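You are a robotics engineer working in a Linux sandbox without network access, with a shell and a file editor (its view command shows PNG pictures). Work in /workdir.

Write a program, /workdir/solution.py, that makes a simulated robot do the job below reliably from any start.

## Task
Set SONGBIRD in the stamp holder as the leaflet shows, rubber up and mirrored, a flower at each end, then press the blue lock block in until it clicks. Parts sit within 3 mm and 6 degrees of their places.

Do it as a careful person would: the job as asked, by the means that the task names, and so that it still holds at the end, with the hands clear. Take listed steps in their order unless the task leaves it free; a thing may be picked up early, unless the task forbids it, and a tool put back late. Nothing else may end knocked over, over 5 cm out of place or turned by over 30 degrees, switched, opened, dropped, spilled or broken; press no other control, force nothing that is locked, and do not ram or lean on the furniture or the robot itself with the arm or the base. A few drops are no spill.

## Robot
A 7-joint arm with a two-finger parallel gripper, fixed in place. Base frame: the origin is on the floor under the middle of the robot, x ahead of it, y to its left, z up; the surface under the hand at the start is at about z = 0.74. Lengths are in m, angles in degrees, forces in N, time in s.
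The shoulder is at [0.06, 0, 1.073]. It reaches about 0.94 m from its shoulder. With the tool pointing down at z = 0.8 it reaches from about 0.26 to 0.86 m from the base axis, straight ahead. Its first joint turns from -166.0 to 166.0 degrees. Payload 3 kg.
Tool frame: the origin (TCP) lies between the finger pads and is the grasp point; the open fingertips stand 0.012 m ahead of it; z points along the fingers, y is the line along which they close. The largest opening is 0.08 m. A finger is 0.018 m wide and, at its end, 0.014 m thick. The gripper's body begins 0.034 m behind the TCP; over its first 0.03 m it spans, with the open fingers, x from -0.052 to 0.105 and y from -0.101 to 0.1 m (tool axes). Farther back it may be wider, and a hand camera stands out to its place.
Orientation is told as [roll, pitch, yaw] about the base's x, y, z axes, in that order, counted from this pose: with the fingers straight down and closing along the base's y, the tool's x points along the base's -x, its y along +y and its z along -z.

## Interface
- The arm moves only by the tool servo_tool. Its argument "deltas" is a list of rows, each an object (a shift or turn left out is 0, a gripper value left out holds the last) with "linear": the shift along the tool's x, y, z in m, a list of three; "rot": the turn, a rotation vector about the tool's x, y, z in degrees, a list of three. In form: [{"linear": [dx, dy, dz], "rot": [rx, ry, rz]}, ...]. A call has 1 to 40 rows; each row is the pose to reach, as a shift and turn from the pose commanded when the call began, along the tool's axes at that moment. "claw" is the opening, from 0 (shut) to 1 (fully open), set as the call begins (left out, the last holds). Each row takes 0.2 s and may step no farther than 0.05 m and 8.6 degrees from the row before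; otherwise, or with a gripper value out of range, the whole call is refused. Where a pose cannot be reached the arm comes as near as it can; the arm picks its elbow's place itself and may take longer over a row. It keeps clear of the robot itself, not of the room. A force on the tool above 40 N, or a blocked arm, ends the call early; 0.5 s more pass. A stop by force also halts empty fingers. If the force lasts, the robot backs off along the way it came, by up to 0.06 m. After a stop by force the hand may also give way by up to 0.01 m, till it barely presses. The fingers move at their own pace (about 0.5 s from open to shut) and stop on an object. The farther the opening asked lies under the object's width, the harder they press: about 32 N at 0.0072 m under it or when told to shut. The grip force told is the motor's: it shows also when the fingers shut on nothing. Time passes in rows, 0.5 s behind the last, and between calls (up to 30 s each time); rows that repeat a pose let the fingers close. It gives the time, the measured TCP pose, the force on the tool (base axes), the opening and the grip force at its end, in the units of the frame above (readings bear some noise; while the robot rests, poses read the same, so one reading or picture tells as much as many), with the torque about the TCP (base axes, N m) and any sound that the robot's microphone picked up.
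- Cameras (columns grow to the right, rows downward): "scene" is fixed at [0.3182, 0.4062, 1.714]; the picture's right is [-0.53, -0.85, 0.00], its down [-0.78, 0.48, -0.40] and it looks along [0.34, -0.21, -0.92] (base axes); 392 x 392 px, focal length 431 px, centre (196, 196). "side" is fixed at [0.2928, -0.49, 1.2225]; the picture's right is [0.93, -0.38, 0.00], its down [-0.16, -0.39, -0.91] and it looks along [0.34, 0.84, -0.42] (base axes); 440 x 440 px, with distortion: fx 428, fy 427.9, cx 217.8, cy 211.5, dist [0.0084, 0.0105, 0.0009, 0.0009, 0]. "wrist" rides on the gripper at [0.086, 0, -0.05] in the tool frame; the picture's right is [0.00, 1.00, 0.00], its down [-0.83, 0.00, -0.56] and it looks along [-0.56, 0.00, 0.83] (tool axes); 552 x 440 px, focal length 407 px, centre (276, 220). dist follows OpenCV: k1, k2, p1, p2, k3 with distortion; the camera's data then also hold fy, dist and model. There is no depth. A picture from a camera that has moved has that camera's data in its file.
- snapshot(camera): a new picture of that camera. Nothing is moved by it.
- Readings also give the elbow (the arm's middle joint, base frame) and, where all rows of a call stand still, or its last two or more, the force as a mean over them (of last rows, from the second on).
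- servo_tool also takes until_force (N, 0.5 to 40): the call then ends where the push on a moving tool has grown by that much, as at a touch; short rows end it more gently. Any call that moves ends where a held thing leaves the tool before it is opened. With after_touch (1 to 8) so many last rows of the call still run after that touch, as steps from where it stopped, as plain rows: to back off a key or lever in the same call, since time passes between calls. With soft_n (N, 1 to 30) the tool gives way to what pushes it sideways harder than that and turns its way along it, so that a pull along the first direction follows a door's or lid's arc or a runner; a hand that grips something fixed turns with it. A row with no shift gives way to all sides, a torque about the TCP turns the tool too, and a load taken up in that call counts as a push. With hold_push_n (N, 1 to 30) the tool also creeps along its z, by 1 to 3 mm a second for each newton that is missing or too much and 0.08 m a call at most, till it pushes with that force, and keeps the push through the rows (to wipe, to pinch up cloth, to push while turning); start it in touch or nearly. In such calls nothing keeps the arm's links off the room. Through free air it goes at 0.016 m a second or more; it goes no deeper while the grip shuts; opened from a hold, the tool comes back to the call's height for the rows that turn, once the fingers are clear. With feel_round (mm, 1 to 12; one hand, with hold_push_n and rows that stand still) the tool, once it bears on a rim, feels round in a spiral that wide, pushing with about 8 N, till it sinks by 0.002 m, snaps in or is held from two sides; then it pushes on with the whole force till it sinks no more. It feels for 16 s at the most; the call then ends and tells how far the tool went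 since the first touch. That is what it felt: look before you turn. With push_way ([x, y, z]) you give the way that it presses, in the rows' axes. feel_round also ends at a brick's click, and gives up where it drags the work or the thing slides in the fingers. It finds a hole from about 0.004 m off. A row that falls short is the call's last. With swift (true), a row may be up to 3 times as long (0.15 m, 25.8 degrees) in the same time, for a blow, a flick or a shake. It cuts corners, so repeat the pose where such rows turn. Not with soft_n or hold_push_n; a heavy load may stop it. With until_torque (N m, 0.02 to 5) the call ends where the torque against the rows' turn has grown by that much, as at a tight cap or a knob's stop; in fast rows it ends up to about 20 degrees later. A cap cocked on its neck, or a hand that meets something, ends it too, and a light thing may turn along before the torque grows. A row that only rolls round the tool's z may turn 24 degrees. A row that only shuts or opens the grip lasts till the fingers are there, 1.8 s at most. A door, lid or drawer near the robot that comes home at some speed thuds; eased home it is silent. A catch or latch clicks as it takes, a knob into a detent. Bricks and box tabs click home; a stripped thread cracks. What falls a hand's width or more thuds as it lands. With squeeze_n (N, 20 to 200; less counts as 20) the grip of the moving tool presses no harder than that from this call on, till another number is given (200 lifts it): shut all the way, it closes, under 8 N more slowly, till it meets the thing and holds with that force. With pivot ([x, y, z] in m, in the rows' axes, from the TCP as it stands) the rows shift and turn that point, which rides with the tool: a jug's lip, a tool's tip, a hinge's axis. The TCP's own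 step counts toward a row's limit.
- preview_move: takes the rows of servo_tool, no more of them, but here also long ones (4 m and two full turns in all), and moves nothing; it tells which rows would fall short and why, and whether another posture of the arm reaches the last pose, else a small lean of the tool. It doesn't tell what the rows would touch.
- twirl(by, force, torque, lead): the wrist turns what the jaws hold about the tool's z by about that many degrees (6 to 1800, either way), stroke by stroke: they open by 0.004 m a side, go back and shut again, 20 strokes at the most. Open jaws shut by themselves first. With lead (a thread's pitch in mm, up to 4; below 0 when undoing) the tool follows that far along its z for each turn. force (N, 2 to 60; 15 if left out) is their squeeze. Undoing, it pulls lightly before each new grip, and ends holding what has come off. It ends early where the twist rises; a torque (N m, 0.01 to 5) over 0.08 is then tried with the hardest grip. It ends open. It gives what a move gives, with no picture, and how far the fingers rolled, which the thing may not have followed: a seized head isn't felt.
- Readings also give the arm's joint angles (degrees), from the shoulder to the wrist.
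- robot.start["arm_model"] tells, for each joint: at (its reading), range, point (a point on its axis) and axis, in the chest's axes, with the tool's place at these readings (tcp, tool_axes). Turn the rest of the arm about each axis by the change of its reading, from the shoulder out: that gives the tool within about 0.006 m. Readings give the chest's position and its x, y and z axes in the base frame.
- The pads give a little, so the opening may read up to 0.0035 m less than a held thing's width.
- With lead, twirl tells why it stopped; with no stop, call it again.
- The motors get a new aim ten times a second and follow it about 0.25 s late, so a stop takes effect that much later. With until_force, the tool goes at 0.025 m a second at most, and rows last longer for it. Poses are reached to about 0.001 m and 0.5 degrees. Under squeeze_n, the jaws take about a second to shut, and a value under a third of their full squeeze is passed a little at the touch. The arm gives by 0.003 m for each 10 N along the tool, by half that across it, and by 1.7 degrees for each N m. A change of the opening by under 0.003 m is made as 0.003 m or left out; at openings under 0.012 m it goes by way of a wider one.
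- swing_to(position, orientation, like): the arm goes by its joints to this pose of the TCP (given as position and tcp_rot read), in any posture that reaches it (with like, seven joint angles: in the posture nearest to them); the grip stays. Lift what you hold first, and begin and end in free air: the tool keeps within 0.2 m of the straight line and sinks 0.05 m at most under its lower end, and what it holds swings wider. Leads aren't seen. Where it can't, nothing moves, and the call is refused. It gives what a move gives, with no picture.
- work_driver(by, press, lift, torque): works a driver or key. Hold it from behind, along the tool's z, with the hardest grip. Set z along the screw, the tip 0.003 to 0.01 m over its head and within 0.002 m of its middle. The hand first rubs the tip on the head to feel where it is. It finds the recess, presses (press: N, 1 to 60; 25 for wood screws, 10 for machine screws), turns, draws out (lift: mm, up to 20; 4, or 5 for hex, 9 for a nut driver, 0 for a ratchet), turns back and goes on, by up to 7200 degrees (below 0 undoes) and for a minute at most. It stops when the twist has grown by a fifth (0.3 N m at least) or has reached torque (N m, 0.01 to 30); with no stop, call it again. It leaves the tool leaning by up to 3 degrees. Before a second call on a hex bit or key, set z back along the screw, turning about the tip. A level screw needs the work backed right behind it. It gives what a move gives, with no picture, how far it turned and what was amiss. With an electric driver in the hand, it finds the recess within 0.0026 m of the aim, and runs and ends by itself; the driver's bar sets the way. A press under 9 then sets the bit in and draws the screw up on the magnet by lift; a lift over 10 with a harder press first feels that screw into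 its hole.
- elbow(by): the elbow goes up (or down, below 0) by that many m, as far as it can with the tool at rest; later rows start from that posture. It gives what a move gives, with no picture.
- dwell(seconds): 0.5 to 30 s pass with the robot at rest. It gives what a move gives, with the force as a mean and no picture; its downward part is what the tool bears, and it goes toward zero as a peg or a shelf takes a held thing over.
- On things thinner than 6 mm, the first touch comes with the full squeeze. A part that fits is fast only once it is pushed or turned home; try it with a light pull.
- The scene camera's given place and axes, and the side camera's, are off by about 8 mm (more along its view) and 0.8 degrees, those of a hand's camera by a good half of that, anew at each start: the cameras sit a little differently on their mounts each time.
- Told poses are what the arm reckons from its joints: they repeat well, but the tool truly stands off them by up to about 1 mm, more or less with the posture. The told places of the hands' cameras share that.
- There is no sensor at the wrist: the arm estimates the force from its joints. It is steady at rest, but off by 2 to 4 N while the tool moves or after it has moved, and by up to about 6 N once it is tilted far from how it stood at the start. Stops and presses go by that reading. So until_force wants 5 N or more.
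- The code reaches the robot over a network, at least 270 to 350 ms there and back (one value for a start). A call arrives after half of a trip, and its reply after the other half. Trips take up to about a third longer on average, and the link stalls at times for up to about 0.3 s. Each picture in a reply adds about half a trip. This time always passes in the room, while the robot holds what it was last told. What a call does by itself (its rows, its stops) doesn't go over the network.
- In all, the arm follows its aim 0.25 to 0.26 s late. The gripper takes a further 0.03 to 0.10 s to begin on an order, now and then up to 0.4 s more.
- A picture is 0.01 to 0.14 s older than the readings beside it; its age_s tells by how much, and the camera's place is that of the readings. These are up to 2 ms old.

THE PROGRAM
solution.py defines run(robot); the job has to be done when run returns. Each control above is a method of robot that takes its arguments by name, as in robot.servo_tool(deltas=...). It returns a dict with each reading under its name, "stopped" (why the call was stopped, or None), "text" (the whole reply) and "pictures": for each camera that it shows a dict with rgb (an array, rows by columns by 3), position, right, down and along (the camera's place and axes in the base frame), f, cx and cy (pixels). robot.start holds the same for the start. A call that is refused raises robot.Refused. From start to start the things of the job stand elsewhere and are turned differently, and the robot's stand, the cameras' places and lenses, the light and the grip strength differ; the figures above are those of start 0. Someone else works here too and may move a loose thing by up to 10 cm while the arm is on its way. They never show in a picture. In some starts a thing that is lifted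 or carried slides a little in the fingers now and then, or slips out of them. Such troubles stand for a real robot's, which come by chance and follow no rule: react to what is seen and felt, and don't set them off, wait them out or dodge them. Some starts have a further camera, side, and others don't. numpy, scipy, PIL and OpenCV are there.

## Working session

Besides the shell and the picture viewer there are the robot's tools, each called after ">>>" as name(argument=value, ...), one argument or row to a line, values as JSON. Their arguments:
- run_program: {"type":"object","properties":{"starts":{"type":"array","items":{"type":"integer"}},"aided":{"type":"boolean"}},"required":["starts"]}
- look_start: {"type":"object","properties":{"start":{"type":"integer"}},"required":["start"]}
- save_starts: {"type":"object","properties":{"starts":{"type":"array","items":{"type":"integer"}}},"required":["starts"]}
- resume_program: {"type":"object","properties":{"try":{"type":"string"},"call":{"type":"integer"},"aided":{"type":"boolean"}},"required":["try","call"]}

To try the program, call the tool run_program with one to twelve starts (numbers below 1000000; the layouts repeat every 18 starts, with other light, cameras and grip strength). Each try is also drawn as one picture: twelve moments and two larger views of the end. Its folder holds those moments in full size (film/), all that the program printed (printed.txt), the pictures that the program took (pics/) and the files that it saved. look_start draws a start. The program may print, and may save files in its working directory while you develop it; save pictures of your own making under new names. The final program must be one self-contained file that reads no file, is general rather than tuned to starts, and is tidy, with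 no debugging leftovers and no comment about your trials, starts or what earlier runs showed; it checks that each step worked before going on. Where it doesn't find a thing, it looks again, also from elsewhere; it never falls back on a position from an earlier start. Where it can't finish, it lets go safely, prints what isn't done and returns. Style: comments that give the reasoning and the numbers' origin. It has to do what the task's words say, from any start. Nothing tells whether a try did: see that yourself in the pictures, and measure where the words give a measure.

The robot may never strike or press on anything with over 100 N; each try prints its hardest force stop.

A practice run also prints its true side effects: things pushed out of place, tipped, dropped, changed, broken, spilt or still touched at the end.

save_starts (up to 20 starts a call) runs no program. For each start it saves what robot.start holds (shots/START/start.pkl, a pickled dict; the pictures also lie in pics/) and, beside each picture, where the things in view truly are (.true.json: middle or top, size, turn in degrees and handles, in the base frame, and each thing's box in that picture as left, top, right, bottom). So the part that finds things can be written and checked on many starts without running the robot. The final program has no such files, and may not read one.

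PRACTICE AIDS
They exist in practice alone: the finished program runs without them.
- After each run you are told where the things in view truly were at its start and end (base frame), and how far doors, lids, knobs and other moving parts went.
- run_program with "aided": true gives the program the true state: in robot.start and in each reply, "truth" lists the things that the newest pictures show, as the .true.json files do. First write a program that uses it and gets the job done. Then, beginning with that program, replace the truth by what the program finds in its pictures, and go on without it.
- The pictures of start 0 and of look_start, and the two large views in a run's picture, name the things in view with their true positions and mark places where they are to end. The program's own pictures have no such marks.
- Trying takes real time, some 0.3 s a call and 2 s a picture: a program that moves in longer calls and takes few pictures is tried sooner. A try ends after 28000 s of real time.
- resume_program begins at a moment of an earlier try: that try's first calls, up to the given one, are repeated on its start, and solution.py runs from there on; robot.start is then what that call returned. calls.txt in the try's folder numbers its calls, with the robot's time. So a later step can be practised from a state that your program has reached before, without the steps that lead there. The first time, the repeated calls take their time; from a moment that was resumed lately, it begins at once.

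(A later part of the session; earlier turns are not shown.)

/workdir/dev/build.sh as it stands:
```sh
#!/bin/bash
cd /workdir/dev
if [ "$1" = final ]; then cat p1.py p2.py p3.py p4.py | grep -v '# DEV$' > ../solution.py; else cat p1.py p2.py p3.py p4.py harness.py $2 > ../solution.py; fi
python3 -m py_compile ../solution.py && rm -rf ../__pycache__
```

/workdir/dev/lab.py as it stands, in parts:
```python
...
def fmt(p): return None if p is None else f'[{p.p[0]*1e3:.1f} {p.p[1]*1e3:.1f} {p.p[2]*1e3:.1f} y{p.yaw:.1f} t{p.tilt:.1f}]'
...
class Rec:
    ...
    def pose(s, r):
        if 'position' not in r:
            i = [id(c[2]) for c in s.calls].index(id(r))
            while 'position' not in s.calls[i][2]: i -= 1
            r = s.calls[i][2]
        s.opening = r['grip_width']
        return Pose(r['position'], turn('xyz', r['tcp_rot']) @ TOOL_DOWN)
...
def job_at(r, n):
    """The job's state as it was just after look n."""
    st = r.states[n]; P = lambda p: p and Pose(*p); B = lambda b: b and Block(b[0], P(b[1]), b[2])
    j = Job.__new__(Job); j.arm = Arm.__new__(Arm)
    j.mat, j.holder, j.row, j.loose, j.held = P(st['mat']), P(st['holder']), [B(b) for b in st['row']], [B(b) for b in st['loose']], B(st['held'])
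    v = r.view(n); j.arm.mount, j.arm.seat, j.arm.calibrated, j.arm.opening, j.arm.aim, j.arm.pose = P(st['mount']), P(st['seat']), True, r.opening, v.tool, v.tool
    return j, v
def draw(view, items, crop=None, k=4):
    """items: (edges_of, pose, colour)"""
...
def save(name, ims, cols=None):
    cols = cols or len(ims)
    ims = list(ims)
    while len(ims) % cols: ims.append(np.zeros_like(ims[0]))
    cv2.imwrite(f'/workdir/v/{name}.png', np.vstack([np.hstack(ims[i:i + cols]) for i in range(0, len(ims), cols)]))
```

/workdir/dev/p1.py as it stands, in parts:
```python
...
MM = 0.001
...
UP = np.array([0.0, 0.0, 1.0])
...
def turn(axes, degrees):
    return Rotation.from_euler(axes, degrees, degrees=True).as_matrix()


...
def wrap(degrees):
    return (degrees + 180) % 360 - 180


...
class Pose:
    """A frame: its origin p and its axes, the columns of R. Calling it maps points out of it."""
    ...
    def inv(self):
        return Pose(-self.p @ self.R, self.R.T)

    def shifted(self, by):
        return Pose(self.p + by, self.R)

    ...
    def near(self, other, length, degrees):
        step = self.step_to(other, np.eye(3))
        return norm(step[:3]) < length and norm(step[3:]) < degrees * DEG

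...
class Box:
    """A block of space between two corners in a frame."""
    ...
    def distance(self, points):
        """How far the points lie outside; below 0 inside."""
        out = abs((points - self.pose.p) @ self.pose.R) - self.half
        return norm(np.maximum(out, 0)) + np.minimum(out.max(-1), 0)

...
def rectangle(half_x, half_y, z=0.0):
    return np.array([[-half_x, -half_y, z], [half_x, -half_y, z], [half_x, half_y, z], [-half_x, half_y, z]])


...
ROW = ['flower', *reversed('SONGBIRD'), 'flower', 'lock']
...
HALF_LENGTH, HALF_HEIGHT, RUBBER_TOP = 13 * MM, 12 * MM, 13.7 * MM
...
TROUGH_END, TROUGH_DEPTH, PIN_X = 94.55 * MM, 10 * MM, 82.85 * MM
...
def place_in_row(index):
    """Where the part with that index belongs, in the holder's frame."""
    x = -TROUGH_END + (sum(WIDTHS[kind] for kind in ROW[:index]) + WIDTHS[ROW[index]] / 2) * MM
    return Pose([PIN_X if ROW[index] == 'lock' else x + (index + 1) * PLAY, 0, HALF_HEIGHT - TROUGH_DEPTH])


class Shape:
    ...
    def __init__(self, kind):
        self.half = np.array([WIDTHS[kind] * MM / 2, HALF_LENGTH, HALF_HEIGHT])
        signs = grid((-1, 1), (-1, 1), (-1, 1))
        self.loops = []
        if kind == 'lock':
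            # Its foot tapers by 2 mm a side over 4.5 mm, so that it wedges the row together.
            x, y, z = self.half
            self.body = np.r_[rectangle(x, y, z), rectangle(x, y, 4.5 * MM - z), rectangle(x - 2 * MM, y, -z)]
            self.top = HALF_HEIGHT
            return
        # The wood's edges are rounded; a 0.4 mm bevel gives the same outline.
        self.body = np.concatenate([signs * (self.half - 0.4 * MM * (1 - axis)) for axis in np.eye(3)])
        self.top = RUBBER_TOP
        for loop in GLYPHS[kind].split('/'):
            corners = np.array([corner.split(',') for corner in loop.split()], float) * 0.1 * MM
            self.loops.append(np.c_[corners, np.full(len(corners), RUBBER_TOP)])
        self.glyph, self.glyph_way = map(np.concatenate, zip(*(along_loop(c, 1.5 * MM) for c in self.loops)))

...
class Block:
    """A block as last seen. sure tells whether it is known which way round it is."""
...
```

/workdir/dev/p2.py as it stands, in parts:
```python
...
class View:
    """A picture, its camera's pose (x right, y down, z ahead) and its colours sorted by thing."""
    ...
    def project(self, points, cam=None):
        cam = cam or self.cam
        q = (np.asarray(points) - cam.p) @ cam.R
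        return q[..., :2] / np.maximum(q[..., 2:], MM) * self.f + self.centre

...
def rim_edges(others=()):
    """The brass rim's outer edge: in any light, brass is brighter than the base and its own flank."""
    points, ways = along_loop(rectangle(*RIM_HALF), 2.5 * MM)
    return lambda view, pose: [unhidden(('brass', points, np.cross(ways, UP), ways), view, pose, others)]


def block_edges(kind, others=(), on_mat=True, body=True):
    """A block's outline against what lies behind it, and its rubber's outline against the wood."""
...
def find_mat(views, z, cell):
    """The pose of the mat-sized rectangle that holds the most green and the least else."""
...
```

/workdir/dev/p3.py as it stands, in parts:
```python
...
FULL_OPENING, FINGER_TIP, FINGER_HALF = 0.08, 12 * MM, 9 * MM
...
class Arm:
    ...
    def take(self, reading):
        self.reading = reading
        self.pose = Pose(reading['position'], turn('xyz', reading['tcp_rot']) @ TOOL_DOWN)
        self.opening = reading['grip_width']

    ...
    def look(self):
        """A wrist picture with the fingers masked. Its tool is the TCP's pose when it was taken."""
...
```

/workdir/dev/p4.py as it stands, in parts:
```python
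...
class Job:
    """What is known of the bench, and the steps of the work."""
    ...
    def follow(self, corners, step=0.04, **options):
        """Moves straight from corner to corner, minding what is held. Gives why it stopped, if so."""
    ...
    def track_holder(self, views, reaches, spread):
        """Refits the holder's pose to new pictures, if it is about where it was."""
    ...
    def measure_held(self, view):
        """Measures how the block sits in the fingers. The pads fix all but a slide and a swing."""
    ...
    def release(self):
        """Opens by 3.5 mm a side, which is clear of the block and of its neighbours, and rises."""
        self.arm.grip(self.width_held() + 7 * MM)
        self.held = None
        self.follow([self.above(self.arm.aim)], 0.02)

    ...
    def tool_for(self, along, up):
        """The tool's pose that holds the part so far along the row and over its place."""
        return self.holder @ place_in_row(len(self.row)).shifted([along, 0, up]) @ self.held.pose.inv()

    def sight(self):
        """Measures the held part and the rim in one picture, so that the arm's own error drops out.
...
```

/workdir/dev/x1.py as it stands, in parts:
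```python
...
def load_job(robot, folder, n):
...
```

>>> run_program(
  starts=[5,0],
  aided=true,
)

```text
start 5: the program ran to its end; ended at 117 s after 59 calls; force stops 1, the hardest at 50 N; side effects: stamp lock is still touched; picture: runs/011_start5/film.png
truly, at the start (base frame, m): brass stamp holder middle [0.45, 0.419, 0.763], turned -59.0 degrees; flower block middle [0.33, 0.677, 0.762], turned -118.0 degrees; letter d block middle [0.537, 0.583, 0.762], turned 95.0 degrees; letter r block middle [0.67, 0.31, 0.762], turned -46.0 degrees; letter i block middle [0.371, 0.69, 0.762], turned 1.0 degrees; letter b block middle [0.638, 0.41, 0.762], turned 55.0 degrees; letter g block middle [0.741, 0.338, 0.762], turned 76.0 degrees; letter n block middle [0.402, 0.619, 0.762], turned -20.0 degrees; letter o block middle [0.567, 0.438, 0.762], turned 137.0 degrees; letter s block middle [0.419, 0.674, 0.762], turned -49.0 degrees; flower block middle [0.713, 0.267, 0.762], turned -43.0 degrees; blue lock block middle [0.809, 0.321, 0.761], turned -138.0 degrees; letter a block middle [0.352, 0.628, 0.762], turned -45.0 degrees; letter t block middle [0.334, 0.759, 0.762], turned -49.0 degrees
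truly, at the end (base frame, m): brass stamp holder middle [0.451, 0.419, 0.763], turned -59.0 degrees; flower block middle [0.33, 0.677, 0.762], turned -118.0 degrees; letter d block middle [0.537, 0.583, 0.762], turned 95.0 degrees; letter r block middle [0.67, 0.31, 0.762], turned -46.0 degrees; letter i block middle [0.371, 0.69, 0.762], turned 1.0 degrees; letter b block middle [0.638, 0.41, 0.762], turned 56.0 degrees; letter g block middle [0.741, 0.338, 0.762], turned 76.0 degrees; letter n block middle [0.402, 0.619, 0.762], turned -20.0 degrees; letter o block middle [0.567, 0.438, 0.762], turned 137.0 degrees; letter s block middle [0.419, 0.674, 0.762], turned -49.0 degrees; flower block middle [0.713, 0.267, 0.762], turned -43.0 degrees; blue lock block middle [0.495, 0.347, 0.788], turned 121.0 degrees; word stamp project board middle [0.533, 0.49, 0.747], turned -45.0 degrees; letter e block middle [0.716, 0.377, 0.762], turned -44.0 degrees; letter a block middle [0.352, 0.628, 0.762], turned -45.0 degrees; word stamp leaflet middle [0.723, 0.681, 0.873], turned -45.0 degrees
 line 1293, in run
    try: _run(_Proxy(robot))
         ~~~~^^^^^^^^^^^^^^^
  File "solution.py", line 1331, in _run
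    j.set_next()
    ~~~~~~~~~~^^
  File "solution.py", line 1230, in set_next
    self.insert()
    ~~~~~~~~~~~^^
  File "solution.py", line 1184, in insert
    return self.press_lock()
           ~~~~~~~~~~~~~~~^^
  File "solution.py", line 1307, in press_lock
    out.append(f"{up}:{(self.arm.pose.p[2] - goal.p[2]) / MM:.1f}/{r['mean force'][2]:.0f}{r.get('heard', '')}")
                                                                   ~^^^^^^^^^^^^^^
KeyError: 'mean force'

start 0: the program ran to its end; ended at 118 s after 60 calls; force stops 0; side effects: none; picture: runs/011_start0/film.png
truly, at the start (base frame, m): brass stamp holder middle [0.534, 0.271, 0.762], turned -125.0 degrees; flower block middle [0.632, 0.567, 0.762], turned 100.0 degrees; letter d block middle [0.75, 0.419, 0.762], turned 171.0 degrees; letter r block middle [0.624, 0.045, 0.762], turned -4.0 degrees; letter i block middle [0.682, 0.53, 0.762], turned 23.0 degrees; letter b block middle [0.796, 0.181, 0.762], turned 118.0 degrees; letter g block middle [0.804, 0.016, 0.762], turned -174.0 degrees; letter n block middle [0.662, 0.384, 0.762], turned -59.0 degrees; letter o block middle [0.643, 0.105, 0.762], turned -89.0 degrees; letter s block middle [0.69, 0.489, 0.762], turned -72.0 degrees; flower block middle [0.665, 0.021, 0.762], turned -79.0 degrees; blue lock block middle [0.684, -0.077, 0.761], turned -13.0 degrees; letter a block middle [0.643, 0.495, 0.762], turned -90.0 degrees; word stamp project board middle [0.673, 0.27, 0.747], turned -90.0 degrees
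truly, at the end (base frame, m): brass stamp holder middle [0.535, 0.271, 0.762], turned -125.0 degrees; flower block middle [0.632, 0.567, 0.762], turned 100.0 degrees; letter d block middle [0.75, 0.419, 0.762], turned 171.0 degrees; letter r block middle [0.624, 0.045, 0.762], turned -4.0 degrees; letter i block middle [0.682, 0.53, 0.762], turned 23.0 degrees; letter b block middle [0.796, 0.181, 0.762], turned 118.0 degrees; letter g block middle [0.804, 0.016, 0.762], turned -174.0 degrees; letter n block middle [0.662, 0.384, 0.762], turned -59.0 degrees; letter o block middle [0.643, 0.105, 0.762], turned -89.0 degrees; letter s block middle [0.69, 0.489, 0.762], turned -72.0 degrees; flower block middle [0.665, 0.021, 0.762], turned -79.0 degrees; blue lock block middle [0.486, 0.204, 0.778], turned -125.0 degrees; letter a block middle [0.643, 0.495, 0.762], turned -90.0 degrees; word stamp project board middle [0.673, 0.27, 0.747], turned -90.0 degrees; letter t block middle [0.723, 0.6, 0.762], turned -94.0 degrees; letter e block middle [0.723, 0.06, 0.762], turned -89.0 degrees
9:9.4/3 8:8.8/5 7:6.8/3 6:5.9/2 5:4.7/2 4:3.9/2 3:3.2/1 2:2.1/0 1:2.0/3 0:1.4/5 -1:0.8/6 -2:-0.3/9 -3:-0.4/12
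[([0.485, 0.204, 0.775], -125.0, 2, [0.763, 0.788])]
flip False [([0.486, 0.204, 0.778], -125.0, 2, [0.765, 0.791])]
```

```bash
cd /workdir/runs; grep -n 'offset' 011_start5/log.txt | tail -2; grep '^   move' 011_start5/log.txt | tail -9 | cut -c1-330; echo; grep -n 'offset' 011_start0/log.txt | tail -2; grep '^   move' 011_start0/log.txt | tail -19 | head -15| cut -c1-140; echo;  grep '^   move' 009_start5/log.txt | tail -10 | cut -c1-140
```

```text
76:offset [ 0.7   0.27 35.06]
81:offset [ 0.71  0.08 30.11]
   move [493.1 347.5 803.4 y-59.2 t179.9] {'until_force': 8} err [ 0.24 -0.18  0.25  0.02 -0.08  0.04] t 104.2 F [0.7, 1.6, 0.2] w 0.0251 J [ 35  28   3 126  -4  27 -80]  
   move [493.1 347.4 800.4 y-59.2 t179.9]  err [ 0.03 -0.55  0.15 -0.03  0.01  0.04] t 105.8 F [0.9, 1.6, 0.0] w 0.0251 J [ 35  28   3 126  -4  26 -79]  
   move [493.1 347.4 799.4 y-59.2 t179.9]  err [ 0.13 -0.55  0.65  0.02 -0.08  0.04] t 107.4 F [0.7, 1.7, 1.5] w 0.0251 J [ 35  28   3 125  -4  26 -79]  
   move [493.1 347.4 798.4 y-59.2 t179.9]  err [ 0.13 -0.55  1.65  0.02 -0.08  0.04] t 109.0 F [-0.3, 0.8, 5.0] w 0.0251 J [ 35  28   3 125  -4  26 -79]  
   move [493.1 347.4 797.4 y-59.2 t179.9]  err [ 0.13 -0.45  2.65 -0.03  0.01 -0.06] t 110.6 F [-0.5, -1.5, 7.5] w 0.0251 J [ 35  28   3 125  -4  27 -79]  
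   move [493.1 347.4 796.4 y-59.2 t179.9]  err [ 0.13 -0.45  3.65 -0.03  0.01  0.04] t 112.2 F [-1.8, -2.8, 11.9] w 0.0251 J [ 35  28   3 125  -4  27 -79]  
   move [493.1 347.4 795.4 y-59.2 t179.9]  err [ 0.23 -0.35  4.65 -0.03  0.01  0.04] t 113.8 F [-3.3, -3.9, 16.6] w 0.0251 J [ 35  28   3 125  -4  27 -79]  
   move [493.1 347.4 794.4 y-59.2 t179.9]  err [ 0.33 -0.25  5.65  0.02 -0.08  0.04] t 115.4 F [-7.3, -7.5, 30.1] w 0.0251 J [ 35  28   3 125  -4  27 -79]  
   move [493.1 347.4 793.4 y-59.2 t179.9]  err [ 1.23  0.55  6.35 -0.08  0.09  0.04] t 116.5 F [-0.2, 1.4, 3.3] w 0.0253 J [ 35  28   4 125  -4  27 -79] stopped in row 2: the force on the tool passed its limit at 50 N (the readings are from after the stop); the commanded pose is now the measured one {'stops so far': '1, the hard

64:offset [-1.13  0.29 40.45]
69:offset [-0.69  0.24 29.96]
   move [485.7 204.5 817.7 y-125.6 t178.2]  err [ 0.58  0.43 -0.17  0.01  0.15 -0.02] t 84.0 F [-0.7, 1.9, 1.8] w 0.0254 J [ 43  17 -16 143 
   move [486.3 204.5 799.7 y-125.6 t178.2] {'until_force': 8} err [ 0.41  0.37 -0.18  0.01  0.15 -0.02] t 86.2 F [-2.2, 2.5, 2.1] w 0.0254 J
   move [486.7 204.6 796.7 y-125.6 t178.2]  err [ 0.73 -0.16  0.41  0.01  0.15 -0.02] t 87.9 F [-1.7, 2.3, 2.9] w 0.0254 J [ 41  20 -13 142 
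   move [486.7 204.6 795.7 y-125.6 t178.2]  err [-0.27  0.04  0.81  0.01  0.15 -0.02] t 89.5 F [-1.2, 0.7, 4.9] w 0.0254 J [ 42  21 -13 142 
   move [486.7 204.6 794.7 y-125.6 t178.2]  err [-0.07  0.14 -0.19  0.   -0.21  0.07] t 91.2 F [-3.1, 0.8, 1.6] w 0.0254 J [ 42  21 -13 142 
   move [486.7 204.6 793.7 y-125.6 t178.2]  err [ 0.13  0.14 -0.09  0.08 -0.27  0.07] t 92.8 F [-1.6, 1.9, 1.8] w 0.0254 J [ 41  21 -13 142 
   move [486.7 204.6 792.7 y-125.6 t178.2]  err [ 0.23  0.14 -0.29  0.08 -0.27  0.07] t 94.4 F [-1.7, 2.2, 1.5] w 0.0254 J [ 41  21 -13 142 
   move [486.7 204.6 791.7 y-125.6 t178.2]  err [ 0.03  0.04 -0.09  0.08 -0.27  0.07] t 96.1 F [-1.4, 2.0, 1.6] w 0.0254 J [ 41  21 -13 142 
   move [486.7 204.6 790.7 y-125.6 t178.2]  err [-0.07 -0.06  0.21  0.08 -0.27  0.07] t 97.7 F [-1.2, 1.2, 0.6] w 0.0254 J [ 41  22 -12 142 
   move [486.7 204.6 789.7 y-125.6 t178.2]  err [-0.07  0.24  0.11  0.08 -0.27  0.07] t 99.3 F [-1.6, 1.1, 0.3] w 0.0254 J [ 41  22 -12 142 
   move [486.7 204.6 788.7 y-125.6 t178.2]  err [ 0.13  0.34  1.01 -0.09  0.35 -0.02] t 101.0 F [-1.3, 1.3, 2.7] w 0.0254 J [ 41  22 -12 142
   move [486.7 204.6 787.7 y-125.6 t178.2]  err [-0.17  0.04  1.41 -0.09  0.35 -0.02] t 102.6 F [-2.6, 0.3, 5.3] w 0.0254 J [ 41  22 -12 142
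   move [486.7 204.6 786.7 y-125.6 t178.2]  err [-0.27 -0.36  1.81  0.04  0.01  0.08] t 104.3 F [-4.7, 2.2, 6.3] w 0.0254 J [ 41  22 -12 142
   move [486.7 204.6 785.7 y-125.6 t178.2]  err [-1.17 -0.16  1.71 -0.05  0.07  0.08] t 105.9 F [-7.1, -0.4, 8.7] w 0.0254 J [ 41  22 -12 14
   move [486.7 204.6 784.7 y-125.6 t178.2]  err [-0.97 -0.06  2.61  0.04  0.01  0.08] t 107.5 F [-7.8, -0.8, 11.7] w 0.0254 J [ 41  22 -12 1

   move [493.1 347.7 803.4 y-59.0 t179.8] {'until_force': 8} err [ 0.14 -0.08  0.22 -0.   -0.07 -0.01] t 97.5 F [0.1, 1.3, 1.1] w 0.0251 J [
   move [493.1 347.7 802.4 y-59.0 t179.8]  err [-0.16  0.13  0.12 -0.   -0.07 -0.01] t 99.1 F [-0.1, 1.3, 1.1] w 0.0251 J [ 37  28   2 126  
   move [493.0 347.8 801.3 y-58.9 t179.7]  err [-0.36  0.9   0.07 -0.01 -0.06 -0.07] t 101.2 F [0.1, 1.0, 1.0] w 0.0251 J [ 37  28   2 126  
   move [492.9 347.8 800.4 y-58.9 t179.7]  err [ 0.08 -0.06  0.21 -0.02 -0.06 -0.12] t 103.3 F [0.1, 1.4, 1.0] w 0.0251 J [ 37  28   2 126  
   move [492.9 347.7 799.5 y-58.9 t179.7]  err [-0.11  0.23  0.05 -0.03 -0.05 -0.14] t 105.4 F [-0.1, 1.9, 2.3] w 0.0251 J [ 37  28   2 126 
   move [493.0 347.5 798.6 y-58.9 t179.7]  err [-0.22  0.36  0.93 -0.03 -0.05 -0.14] t 107.5 F [-0.4, 1.4, 4.0] w 0.0251 J [ 37  28   2 126 
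   move [493.0 347.5 797.6 y-58.8 t179.7]  err [-0.14  0.58  1.6   0.2   0.34  0.04] t 109.5 F [-1.4, 2.6, 6.1] w 0.0251 J [ 36  28   2 125 
   move [493.0 347.6 796.6 y-58.8 t179.7]  err [-0.13  0.54  2.6   0.19  0.34  0.  ] t 111.6 F [-2.9, 1.6, 10.2] w 0.0251 J [ 36  28   2 125
   move [493.2 347.6 795.6 y-58.7 t179.7]  err [-0.11  0.55  3.17  0.18  0.35 -0.07] t 113.7 F [-3.5, 1.4, 12.1] w 0.0251 J [ 36  28   2 125
   move [493.1 347.6 794.6 y-58.8 t179.7]  err [-0.32 -0.51 -3.44 -0.14 -0.08 -0.13] t 115.8 F [-0.7, 3.2, -0.6] w 0.0253 J [ 37  29   2 125
```

```bash
cd /workdir/dev; grep -n 'look #' ../runs/011_start5/log.txt | tail -1; grep -n 'look #' ../runs/011_start0/log.txt | tail -4; python3 - <<'EOF'
h = open('/workdir/dev/harness.py').read()
h += '''def load_job(robot, folder, n):
    st = pickle.load(open(f'/workdir/runs/{folder}/states.pkl', 'rb'))[n]
    P = lambda p: p and Pose(*p); B = lambda b: b and Block(b[0], P(b[1]), b[2])
    r = robot.dwell(seconds=0.5); r['pictures'] = robot.snapshot(camera='wrist')['pictures']; robot.start = r
    j = Job(robot)
    j.mat, j.holder, j.row, j.loose, j.held = P(st['mat']), P(st['holder']), [B(b) for b in st['row']], [B(b) for b in st['loose']], B(st['held'])
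    j.arm.mount, j.arm.calibrated = P(st['mount']), True
    return j
def _tz(word='lock b'):
    return [(t['centre'], t['yaw'], t.get('tilt'), t.get('foot_top_z')) for t in _TRUTH.get('now', []) if word in t['name']]
'''
open('/workdir/dev/harness.py', 'w').write(h)
EOF
cat > x3.py <<'EOF'
def _run(robot):
    global ROW, place_in_row
    lockplace = place_in_row(10); ROW = ['lock']; place_in_row = lambda i: lockplace
    j = load_job(robot, FOLDER, CALL)
    j.sight()
    for dx, dy in ((0, 0), (-.7, 0), (.7, 0), (0, .6), (0, -.6), (-1.4, 0), (1.4, 0)):
        side = j.holder.R[:, 1] * dy * MM
        j.follow([j.tool_for(dx * MM, 11 * MM).shifted(side)], 3 * MM)
        st = j.follow([j.tool_for(dx * MM, 3 * MM).shifted(side)], 0.8 * MM, until_force=6)
        F = j.arm.reading['force']; off = j.sight()
        print(dx, dy, bool(st), F, off / MM)
        if off[2] < 5.5 * MM: break
    j.release()
    top = j.holder @ Pose(lockplace.p + (HALF_HEIGHT + FINGER_TIP) * UP, np.diag([1., -1, -1]))
    j.follow([top.shifted(10 * MM * UP)], claw=0)
    j.follow([top.shifted(-6 * MM * UP)], 1 * MM, until_force=6)
    for f in (6, 10, 14, 18, 22, 26, 30):
        r = robot.servo_tool(deltas=[{}] * 10, hold_push_n=f)
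        j.arm.take(r); j.arm.aim = j.arm.pose
        view = j.arm.look()
        j.track_holder([view], (10, 6, 3, 1.5, 1.5), (1, 1, 3, 2, 2, 1))
        tip = j.holder.inv()(view.tool([0, 0, FINGER_TIP]))
        print(f, r.get('mean force'), r['stopped'] or '', r.get('heard', ''), 'tip', tip / MM, round(j.holder.tilt, 1), _tz()[0][2:])
        top = j.holder @ Pose([PIN_X, 0, tip[2]] + FINGER_TIP * UP, np.diag([1., -1, -1]))
        if not top.near(j.arm.pose, 1, 1.5): j.follow([top], 2 * MM, until_force=15)
    j.follow([j.arm.aim.shifted(20 * MM * UP)], 2 * MM)
    j.arm.look(); print(_tz())
FOLDER, CALL = '011_start5', 48
EOF
./build.sh dev x3.py; grep -n '' ../runs/011_start5/calls.txt | sed -n 44,52p;  grep -n '' ../runs/011_start0/calls.txt | sed -n 36,44p
```

```text
78:   look #49
66:   look #38
85:   look #54
89:   look #58
91:   look #60
44:44 96.1 s servo_tool
45:45 96.4 s snapshot
46:46 98.3 s servo_tool
47:47 98.7 s snapshot
48:48 100.3 s servo_tool
49:49 100.6 s snapshot
50:50 101.9 s servo_tool
51:51 104.2 s servo_tool
52:52 105.8 s servo_tool
36:36 80.7 s snapshot
37:37 82.3 s servo_tool
38:38 82.6 s snapshot
39:39 84.0 s servo_tool
40:40 86.2 s servo_tool
41:41 87.9 s servo_tool
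42:42 89.5 s servo_tool
43:43 91.2 s servo_tool
44:44 92.8 s servo_tool
```

```bash
cd /workdir/dev; sed -i "s/^FOLDER, CALL = .*/FOLDER, CALL = '011_start5', 49/" x3.py; ./build.sh dev x3.py
```

```text
(no output)
```

>>> resume_program(
  try="011_start5",
  call=49,
  aided=true,
)

```text
start 5: the program ran to its end; ended at 163 s after 41 calls; force stops 0; side effects: none; picture: runs/012_start5/film.png
truly, at the start (base frame, m): brass stamp holder middle [0.45, 0.419, 0.763], turned -59.0 degrees; flower block middle [0.33, 0.677, 0.762], turned -118.0 degrees; letter d block middle [0.537, 0.583, 0.762], turned 95.0 degrees; letter r block middle [0.67, 0.31, 0.762], turned -46.0 degrees; letter i block middle [0.371, 0.69, 0.762], turned 1.0 degrees; letter b block middle [0.638, 0.41, 0.762], turned 55.0 degrees; letter g block middle [0.741, 0.338, 0.762], turned 76.0 degrees; letter n block middle [0.402, 0.619, 0.762], turned -20.0 degrees; letter o block middle [0.567, 0.438, 0.762], turned 137.0 degrees; letter s block middle [0.419, 0.674, 0.762], turned -49.0 degrees; flower block middle [0.713, 0.267, 0.762], turned -43.0 degrees; blue lock block middle [0.809, 0.321, 0.761], turned -138.0 degrees; letter a block middle [0.352, 0.628, 0.762], turned -45.0 degrees; letter t block middle [0.334, 0.759, 0.762], turned -49.0 degrees
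truly, at the end (base frame, m): brass stamp holder middle [0.451, 0.42, 0.763], turned -59.0 degrees; flower block middle [0.33, 0.677, 0.762], turned -118.0 degrees; letter d block middle [0.537, 0.584, 0.762], turned 95.0 degrees; letter r block middle [0.671, 0.31, 0.762], turned -46.0 degrees; letter i block middle [0.371, 0.69, 0.762], turned 1.0 degrees; letter b block middle [0.638, 0.41, 0.762], turned 56.0 degrees; letter g block middle [0.741, 0.338, 0.762], turned 76.0 degrees; letter n block middle [0.403, 0.619, 0.762], turned -20.0 degrees; letter o block middle [0.567, 0.439, 0.762], turned 137.0 degrees; letter s block middle [0.42, 0.674, 0.762], turned -49.0 degrees; flower block middle [0.713, 0.268, 0.762], turned -43.0 degrees; blue lock block middle [0.493, 0.349, 0.779], turned 121.0 degrees; word stamp project board middle [0.533, 0.49, 0.747], turned -45.0 degrees; letter e block middle [0.717, 0.377, 0.762], turned -44.0 degrees; letter a block middle [0.352, 0.628, 0.762], turned -45.0 degrees; word stamp leaflet middle [0.723, 0.681, 0.873], turned -45.0 degrees
0 0 True [0.8, 0.9, 0.8] [-0.8   0.09  7.61]
-0.7 0 True [1.1, 1.0, 0.7] [0.03 0.13 8.39]
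0.7 0 True [0.8, 1.9, 0.6] [ 0.89 -0.03  8.37]
0 0.6 True [0.9, 1.4, 0.1] [-0.19 -0.17  8.29]
0 -0.6 True [0.6, 2.0, -0.4] [-0.5  -0.26  7.92]
-1.4 0 False [0.4, 0.9, 0.2] [ 1.66 -0.3   3.95]
6 [-0.62, 1.14, 5.64]   tip [83.24  0.3  16.61] 0.3 (0, [0.768, 0.793])
10 [-2.41, -0.3, 9.95]   tip [83.26  0.15 16.52] 0.3 (0, [0.768, 0.793])
14 [-2.89, -0.89, 13.83]   tip [83.18  0.16 16.42] 0.4 (0, [0.768, 0.793])
18 [-3.7, -1.57, 17.37]  snap tip [83.41 -0.13 15.45] 0.5 (0, [0.767, 0.792])
22 [-5.42, -4.76, 21.75]   tip [83.78  0.05 15.46] 0.4 (0, [0.767, 0.792])
26 [-4.57, -4.86, 25.73]   tip [83.82  0.16 15.49] 0.7 (0, [0.767, 0.792])
30 [-5.8, -5.91, 29.86]   tip [84.05  0.24 15.44] 0.5 (0, [0.767, 0.792])
[([0.493, 0.349, 0.779], 121.0, 0, [0.767, 0.792])]
```

```bash
cd /workdir/dev; cat > t5.py <<'EOF'
from lab import *
ims = []
for run, st, n in ((11, 5, 49), (11, 0, 38), (7, 0, 595)):
    r = Rec(run, st); j, v = job_at(r, n)
    j.measure_held(v); j.track_holder([v], (8, 4, 2, 1.5), (1.5, 1.5, 1.5, .05, .05, .5))
    im = draw(v, [(block_edges('lock', on_mat=False), v.tool @ j.held.pose, (255, 255, 0)), (rim_edges(), j.holder, (255, 0, 255))], None, 3)
    for z in (-1, -10):
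        u = v.project(j.holder([PIN_X, 0, z * MM])); cv2.drawMarker(im, (int(u[0] * 3 + 1.5), int(u[1] * 3 + 1.5)), (0, 0, 255), cv2.MARKER_CROSS, 12)
    c = int(v.project(v.tool([0, 0, .02]))[0])
    ims.append(im[180 * 3:440 * 3, (c - 90) * 3:(c + 90) * 3])
save('a', ims)
EOF
python3 t5.py
```

```text
held [ 0.08 -0.02 -0.02 -0.01  0.    0.02] [0.97] [-0.6 0.1 13.0 y-0.1 t179.8]
holder [-0.14  0.01  0.19  0.   -0.    0.02] [0.98] [450.2 419.0 776.2 y-59.1 t0.2]
held [-0.08 -0.02  0.07 -0.02 -0.    0.1 ] [1.] [0.7 -0.5 10.8 y0.4 t179.9]
holder [-0.07  0.15  0.01 -0.    0.    0.01] [1.] [535.8 270.8 776.6 y-126.0 t1.8]
held [-0.05  0.06 -0.08 -0.01 -0.    0.03] [1.] [2.4 -0.5 11.1 y-0.1 t179.9]
holder [ 0.24  0.14  0.27  0.    0.   -0.06] [0.98] [535.6 270.5 776.8 y-125.7 t1.6]
```

View /workdir/v/a.png

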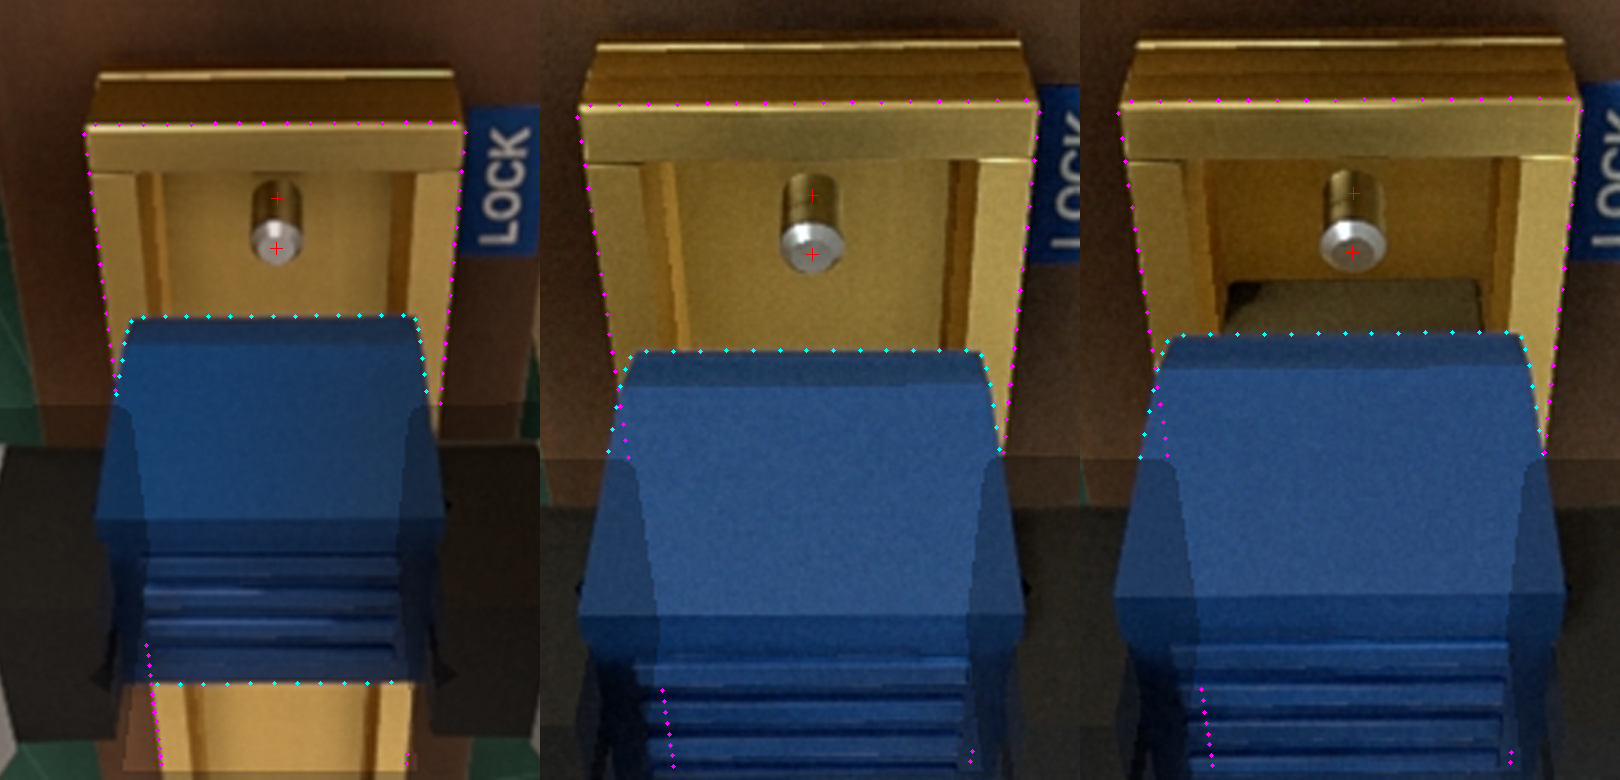

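```bash
cd /workdir/dev; cat > t6.py <<'EOF'
from lab import *
from scipy.signal import find_peaks
ims = []
for run, st in ((11, 5), (9, 5), (11, 0), (7, 0)):
    r = Rec(run, st)
    ns = [n for n in sorted(r.states) if r.states[n]['held'] and r.states[n]['held'][0] == 'lock']
    for n in (ns[0], ns[2]):
        j, v = job_at(r, n)
        c = int(v.project(v.tool([0, 0, .02]))[0])
        col = v.rgb[:, c - 25:c + 25].mean(1)
        g = np.sqrt((gaussian_filter1d(col, .8, order=1, axis=0) ** 2).sum(1))
        rows = [i + .5 * (g[i-1] - g[i+1]) / (g[i-1] - 2*g[i] + g[i+1]) for i in find_peaks(g, height=1.5)[0] if i > 262]
        m = v.maps['lock']
        def width(y):
            out = []
            for yy in (y,):
                line = gaussian_filter1d(m[int(yy) - 1:int(yy) + 2].mean(0), 0.8, order=1)
                a = c - 80 + line[c - 80:c].argmax(); b = c + line[c:c + 80].argmin()
                f = lambda i: i + .5 * (line[i-1] - line[i+1]) / (line[i-1] - 2*line[i] + line[i+1])
                return f(b) - f(a)
        P = v.tool @ j.held.pose
        model = v.project(P(np.array([[9, 0, -12], [11, 0, -7.5], [11, 0, 12], [-11, 0, 12]]) * MM * [np.sign(j.held.pose.R[0, 0]), 1, 1]))[:, 1]
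        print(run, st, n, fmt(j.held.pose), 'rows', np.array(rows), 'model', model)
        y0 = rows[0] if abs(rows[0] - model[0]) < 12 else model[0]
        ys = np.arange(int(model[0]) + 14, int(model[2]) - 2, 3); w = np.array([width(y) for y in ys])
        k = np.polyfit(ys, w, 1); res = np.std(w - np.polyval(k, ys))
        # the side face as a line in the tool frame, if the lock is 26 mm long
        pts = []
        for y in (ys[0], ys[-1]):
            d = v.f * .026 / np.polyval(k, y)
            pts.append(v.tool.inv()(v.cam(np.array([(c - v.centre[0]) / v.f * d, (y - v.centre[1]) / v.f * d, d]))) / MM)
        print('    face', np.array(pts).ravel(), 'res', round(res, 2))
        xf = np.mean(pts, 0)[0] * MM
        for y in rows:
            ray = v.tool.inv().R @ v.cam.R @ np.array([0, (y - v.centre[1]) / v.f, 1]); o = v.tool.inv()(v.cam.p)
            print('      row %.1f: z at face %.2f, at face-2 %.2f, at face-22 %.2f' % (y, *[(o + ray * (x - o[0]) / ray[0])[2] / MM for x in (xf, xf - .002, xf - .022)])) if min(abs(y - model)) < 8 else None
EOF
python3 t6.py; python3 -c "
import pickle
print([t for t in pickle.load(open('truths.pkl','rb'))[5] if 'lock b' in t['name']])"
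```

```text
11 5 31 [6.3 0.0 9.8 y179.8 t160.0] rows [264.74 268.82 275.26 292.39 372.56 377.42 380.75 383.25 385.82 387.97 390.01 391.97 395.76 401.01] model [273.73 286.56 370.76 395.05]
    face [18.4   0.12 13.74 14.68  0.21 -5.41] res 0.57
      row 268.8: z at face 22.43, at face-2 24.71, at face-22 47.50
      row 275.3: z at face 19.95, at face-2 22.16, at face-22 44.24
      row 292.4: z at face 13.79, at face-2 15.83, at face-22 36.17
      row 372.6: z at face -8.52, at face-2 -7.12, at face-22 6.91
      row 377.4: z at face -9.61, at face-2 -8.24, at face-22 5.48
      row 388.0: z at face -11.89, at face-2 -10.58, at face-22 2.49
      row 390.0: z at face -12.32, at face-2 -11.02, at face-22 1.93
      row 392.0: z at face -12.73, at face-2 -11.44, at face-22 1.39
      row 395.8: z at face -13.51, at face-2 -12.25, at face-22 0.36
      row 401.0: z at face -14.57, at face-2 -13.34, at face-22 -1.02
11 5 45 [0.3 0.0 13.0 y-0.3 t179.9] rows [283.43 285.08 294.36 352.54 358.12 363.13 365.5  367.71 371.7  375.82 377.65 381.96 385.84 388.05 391.83 396.23 400.12 407.32 425.01 427.72] model [282.63 288.86 350.15 405.57]
    face [11.61  0.01 17.52 12.23  0.14  1.05] res 0.26
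      row 283.4: z at face 21.84, at face-2 23.96, at face-22 45.20
      row 285.1: z at face 21.21, at face-2 23.32, at face-22 44.39
      row 294.4: z at face 17.78, at face-2 19.79, at face-22 39.95
      row 352.5: z at face -0.21, at face-2 1.33, at face-22 16.70
      row 358.1: z at face -1.67, at face-2 -0.17, at face-22 14.81
      row 400.1: z at face -11.53, at face-2 -10.30, at face-22 2.07
      row 407.3: z at face -13.05, at face-2 -11.85, at face-22 0.11
9 5 32 [2.4 0.0 10.0 y-179.8 t169.8] rows [283.38 285.72 290.34 298.85 370.41 377.99 380.95 386.13 388.13 390.71 393.59 396.33 400.27 402.95 409.16 415.83 418.52 424.24 432.33 435.03 437.9 ] model [284.14 294.03 369.39 408.84]
    face [14.02  0.12 14.55 13.09  0.19 -3.9 ] res 0.61
      row 283.4: z at face 20.25, at face-2 22.38, at face-22 43.60
      row 285.7: z at face 19.38, at face-2 21.48, at face-22 42.47
      row 290.3: z at face 17.69, at face-2 19.74, at face-22 40.28
      row 298.8: z at face 14.70, at face-2 16.67, at face-22 36.39
      row 370.4: z at face -5.80, at face-2 -4.39, at face-22 9.77
      row 403.0: z at face -13.03, at face-2 -11.81, at face-22 0.39
      row 409.2: z at face -14.29, at face-2 -13.11, at face-22 -1.25
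      row 415.8: z at face -15.61, at face-2 -14.46, at face-22 -2.97
9 5 46 [-0.1 0.0 12.9 y-0.1 t179.6] rows [284.89 293.08 351.87 358.57 363.07 366.26 372.38 375.74 381.91 386.53 392.77 396.28 400.35 407.52 410.53 418.65 426.67] model [284.29 290.63 352.25 407.2 ]
    face [11.64  0.08 16.91 12.64  0.16  0.31] res 0.33
      row 284.9: z at face 21.18, at face-2 23.29, at face-22 44.37
      row 293.1: z at face 18.15, at face-2 20.18, at face-22 40.44
      row 351.9: z at face -0.09, at face-2 1.46, at face-22 16.87
      row 358.6: z at face -1.84, at face-2 -0.34, at face-22 14.60
      row 400.3: z at face -11.61, at face-2 -10.38, at face-22 1.96
      row 407.5: z at face -13.12, at face-2 -11.92, at face-22 0.02
      row 410.5: z at face -13.73, at face-2 -12.55, at face-22 -0.78
11 0 34 [-0.2 0.0 12.4 y0.1 t179.9] rows [267.73 296.4  299.84 305.28 308.42 385.07 392.25 394.43 398.39 401.92 410.73 414.66 422.58 426.6  433.77 437.96] model [294.36 302.39 382.13 446.25]
    face [11.46  0.02 17.58 12.3   0.2   0.34] res 0.29
      row 296.4: z at face 20.58, at face-2 22.61, at face-22 42.91
      row 299.8: z at face 19.54, at face-2 21.54, at face-22 41.51
      row 305.3: z at face 17.94, at face-2 19.88, at face-22 39.35
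      row 308.4: z at face 17.04, at face-2 18.96, at face-22 38.14
      row 385.1: z at face -0.98, at face-2 0.37, at face-22 13.86
11 0 38 [0.8 -0.4 10.8 y0.3 t179.9] rows [265.37 269.57 296.63 308.4  384.6  387.74 394.91 399.91 408.32 409.8  413.31 415.93 421.74 425.15 432.61 436.08] model [296.33 304.64 387.01 451.85]
    face [11.84  0.04 16.65 12.24  0.21 -0.61] res 0.23
      row 296.6: z at face 20.35, at face-2 22.38, at face-22 42.65
      row 308.4: z at face 16.89, at face-2 18.81, at face-22 37.99
      row 384.6: z at face -0.99, at face-2 0.36, at face-22 13.88
      row 387.7: z at face -1.60, at face-2 -0.27, at face-22 13.06
      row 394.9: z at face -2.95, at face-2 -1.66, at face-22 11.24
7 0 543 [-0.2 0.0 12.3 y0.0 t179.8] rows [297.68 309.27 386.69 395.3  400.67 403.1  411.12 413.6  416.53 424.07 429.19 436.1 ] model [295.41 303.42 383.25 447.72]
    face [12.3  -0.02 16.71 13.25  0.17 -0.31] res 0.3
      row 297.7: z at face 19.51, at face-2 21.52, at face-22 41.65
      row 309.3: z at face 16.16, at face-2 18.07, at face-22 37.13
      row 386.7: z at face -1.68, at face-2 -0.35, at face-22 13.01
7 0 547 [1.5 -0.6 10.1 y0.2 t179.8] rows [265.77 271.39 277.48 286.71 297.33 309.25 386.77 396.2  400.27 403.38 405.99 411.02 413.41 416.14 418.77 424.23 428.22 430.86 433.03 435.91] model [296.86 305.21 388.62 454.47]
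    face [12.62 -0.01 16.12 13.26  0.19 -1.67] res 0.33
      row 297.3: z at face 19.45, at face-2 21.46, at face-22 41.63
      row 309.3: z at face 16.01, at face-2 17.92, at face-22 36.98
      row 386.8: z at face -1.81, at face-2 -0.48, at face-22 12.88
      row 396.2: z at face -3.56, at face-2 -2.28, at face-22 10.51
[{'name': 'blue lock block', 'centre': [0.809, 0.321, 0.761], 'size': [0.022, 0.026, 0.024], 'yaw': -138.0, 'tilt': 0, 'foot_top_z': [0.749, 0.773], 'box': [353, 296, 373, 316]}]
```

```bash
cd /workdir/dev; python3 - <<'EOF'
p1 = open('p1.py').read()
p1 = p1.replace("# Its foot tapers by 2 mm a side over 4.5 mm, so that it wedges the row together.", "# Its foot tapers by 2.5 mm a side over 6 mm, so that it wedges the row together.")
p1 = p1.replace("rectangle(x, y, 4.5 * MM - z), rectangle(x - 2 * MM, y, -z)]", "rectangle(x, y, 6 * MM - z), rectangle(x - 2.5 * MM, y, -z)]")
open('p1.py', 'w').write(p1)
EOF
python3 t5.py; sed -i "s/^FOLDER, CALL = .*/FOLDER, CALL = '011_start0', 38/" x3.py; ./build.sh dev x3.py
```

```text
held [ 0.94 -0.03 -0.48 -0.01 -0.    0.01] [1.] [0.3 0.1 12.5 y-0.2 t179.8]
holder [-0.14  0.01  0.19  0.   -0.    0.02] [0.98] [450.2 419.0 776.2 y-59.1 t0.2]
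held [ 0.06 -0.01  0.43 -0.03 -0.    0.08] [1.] [0.8 -0.4 11.2 y0.4 t179.9]
holder [-0.07  0.15  0.01 -0.    0.    0.01] [1.] [535.8 270.8 776.6 y-126.0 t1.8]
held [ 0.07  0.07  0.32 -0.01 -0.    0.  ] [1.] [2.5 -0.5 11.5 y-0.2 t179.9]
holder [ 0.24  0.14  0.27  0.    0.   -0.06] [0.98] [535.6 270.5 776.8 y-125.7 t1.6]
```

>>> resume_program(
  try="011_start0",
  call=38,
  aided=true,
)

```text
start 0: the program ran to its end; ended at 111 s after 21 calls; force stops 0; side effects: stamp lock is still touched; picture: runs/013_start0/film.png
truly, at the start (base frame, m): brass stamp holder middle [0.534, 0.271, 0.762], turned -125.0 degrees; flower block middle [0.632, 0.567, 0.762], turned 100.0 degrees; letter d block middle [0.75, 0.419, 0.762], turned 171.0 degrees; letter r block middle [0.624, 0.045, 0.762], turned -4.0 degrees; letter i block middle [0.682, 0.53, 0.762], turned 23.0 degrees; letter b block middle [0.796, 0.181, 0.762], turned 118.0 degrees; letter g block middle [0.804, 0.016, 0.762], turned -174.0 degrees; letter n block middle [0.662, 0.384, 0.762], turned -59.0 degrees; letter o block middle [0.643, 0.105, 0.762], turned -89.0 degrees; letter s block middle [0.69, 0.489, 0.762], turned -72.0 degrees; flower block middle [0.665, 0.021, 0.762], turned -79.0 degrees; blue lock block middle [0.684, -0.077, 0.761], turned -13.0 degrees; letter a block middle [0.643, 0.495, 0.762], turned -90.0 degrees; word stamp project board middle [0.673, 0.27, 0.747], turned -90.0 degrees
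truly, at the end (base frame, m): brass stamp holder middle [0.537, 0.277, 0.762], turned -125.0 degrees; flower block middle [0.632, 0.567, 0.762], turned 100.0 degrees; letter d block middle [0.75, 0.419, 0.762], turned 171.0 degrees; letter r block middle [0.624, 0.045, 0.762], turned -4.0 degrees; letter i block middle [0.682, 0.53, 0.762], turned 23.0 degrees; letter b block middle [0.796, 0.181, 0.762], turned 118.0 degrees; letter g block middle [0.804, 0.016, 0.762], turned -174.0 degrees; letter n block middle [0.662, 0.384, 0.762], turned -59.0 degrees; letter o block middle [0.643, 0.105, 0.762], turned -89.0 degrees; letter s block middle [0.69, 0.489, 0.762], turned -72.0 degrees; flower block middle [0.665, 0.021, 0.762], turned -79.0 degrees; blue lock block middle [0.489, 0.208, 0.781], turned -125.0 degrees; word stamp project board middle [0.673, 0.27, 0.747], turned -90.0 degrees; letter e block middle [0.723, 0.06, 0.762], turned -89.0 degrees; letter a block middle [0.643, 0.495, 0.762], turned -90.0 degrees
0 0 True [-1.3, 0.6, 3.9] [0.52 0.18 8.07]
-0.7 0 True [-2.1, 3.0, 5.2] [-0.45 -0.41  9.04]
0.7 0 False [-2.7, 3.0, 2.4] [-0.4   0.46  6.86]
0 0.6 True [-1.1, 2.6, 0.5] [1.86 0.35 9.37]
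0 -0.6 True [-1.9, 0.5, 0.7] [2.33 0.34 9.65]
Traceback (most recent call last):
  File "solution.py", line 1293, in run
    try: _run(_Proxy(robot))
         ~~~~^^^^^^^^^^^^^^^
  File "solution.py", line 1318, in _run
    print(dx, dy, bool(st), F, off / MM)
                               ~~~~^~~~
TypeError: unsupported operand type(s) for /: 'NoneType' and 'float'
```

```bash
cd /workdir/dev; cat > t7.py <<'EOF'
from lab import *
T = pickle.load(open('truths.pkl', 'rb'))
for s in range(18):
    st = pickle.load(open(f'/workdir/shots/{s}/start.pkl', 'rb'))
    t = {x['name']: x for x in T[s]}
    b = t.get('word stamp project board'); h = t['brass stamp holder']
    mat = Pose(b['centre'], turn('z', b['yaw'] + 90)) if b else find_mat([View(st['pictures']['scene'])], .749, .005)
    H = Pose(h['centre'], turn('z', h['yaw']))
    q = mat.inv()(H(np.array([[0, 0, 0], [PIN_X, 0, 0], [-.087, 0, 0]])))
    near = min(Box(H, (-.112, -.034, -1), (.112, .034, 1)).distance(np.array(x['centre'])) for x in T[s] if 'block' in x['name'])
    sp = [(x['name'][7], (mat.inv()(x['centre'])[:2] * 1000).round()) for x in T[s] if x['name'][:8] in ('letter a', 'letter e', 'letter t') ]
    print(s, 'true' if b else 'est ', 'tilt', h['tilt'], 'inside edge: centre, pin, plain', ((q[:, 0] + .155) * 1000).round(), 'y', round(q[0, 1], 3), 'rel yaw', round(wrap(H.yaw - mat.yaw)), 'nearest block', round(near * 1000), sp[:1])
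EOF
python3 t7.py
```

```text
0 true tilt 2 inside edge: centre, pin, plain [ 16. -32.  66.] y 0.001 rel yaw -125 nearest block 54 [('a', array([-30., 225.]))]
1 true tilt 1 inside edge: centre, pin, plain [ 68. -15. 155.] y -0.005 rel yaw 176 nearest block 85 [('a', array([-30., 225.]))]
2 true tilt 0 inside edge: centre, pin, plain [52. 44. 62.] y -0.009 rel yaw 96 nearest block 71 [('a', array([-29., 226.]))]
3 est  tilt 1 inside edge: centre, pin, plain [ 40. 116. -40.] y 0.007 rel yaw -23 nearest block 56 [('e', array([  45., -210.]))]
4 est  tilt 1 inside edge: centre, pin, plain [  1. -78.  84.] y 0.027 rel yaw -163 nearest block 87 []
5 est  tilt 0 inside edge: centre, pin, plain [61. 41. 82.] y -0.006 rel yaw -104 nearest block 76 [('a', array([-16., 211.]))]
6 true tilt 0 inside edge: centre, pin, plain [ 57. 118.  -8.] y 0.032 rel yaw 42 nearest block 52 []
7 true tilt 1 inside edge: centre, pin, plain [  8.  89. -77.] y 0.017 rel yaw 11 nearest block 67 [('a', array([-30., 225.]))]
8 est  tilt 1 inside edge: centre, pin, plain [ 25. -40.  93.] y 0.02 rel yaw 142 nearest block 87 [('a', array([-38., 201.]))]
9 est  tilt 2 inside edge: centre, pin, plain [ 18.  70. -37.] y -0.001 rel yaw 51 nearest block 87 []
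10 est  tilt 0 inside edge: centre, pin, plain [34. 12. 58.] y 0.007 rel yaw -106 nearest block 68 [('a', array([-18., 232.]))]
11 true tilt 0 inside edge: centre, pin, plain [34.  3. 67.] y 0.007 rel yaw 112 nearest block 92 []
12 true tilt 4 inside edge: centre, pin, plain [10. 15.  3.] y -0.026 rel yaw 86 nearest block 92 [('a', array([-28., 226.]))]
13 true tilt 0 inside edge: centre, pin, plain [54. 64. 43.] y 0.021 rel yaw -83 nearest block 55 [('a', array([-30., 225.]))]
14 est  tilt 0 inside edge: centre, pin, plain [ 28. -20.  79.] y -0.036 rel yaw 126 nearest block 81 []
15 est  tilt 0 inside edge: centre, pin, plain [ 90.   7. 177.] y 0.031 rel yaw -180 nearest block 30 []
16 est  tilt 0 inside edge: centre, pin, plain [50. 25. 75.] y 0.006 rel yaw -107 nearest block 75 [('a', array([-40., 205.]))]
17 est  tilt 0 inside edge: centre, pin, plain [18. -5. 42.] y -0.025 rel yaw 106 nearest block 55 []
```

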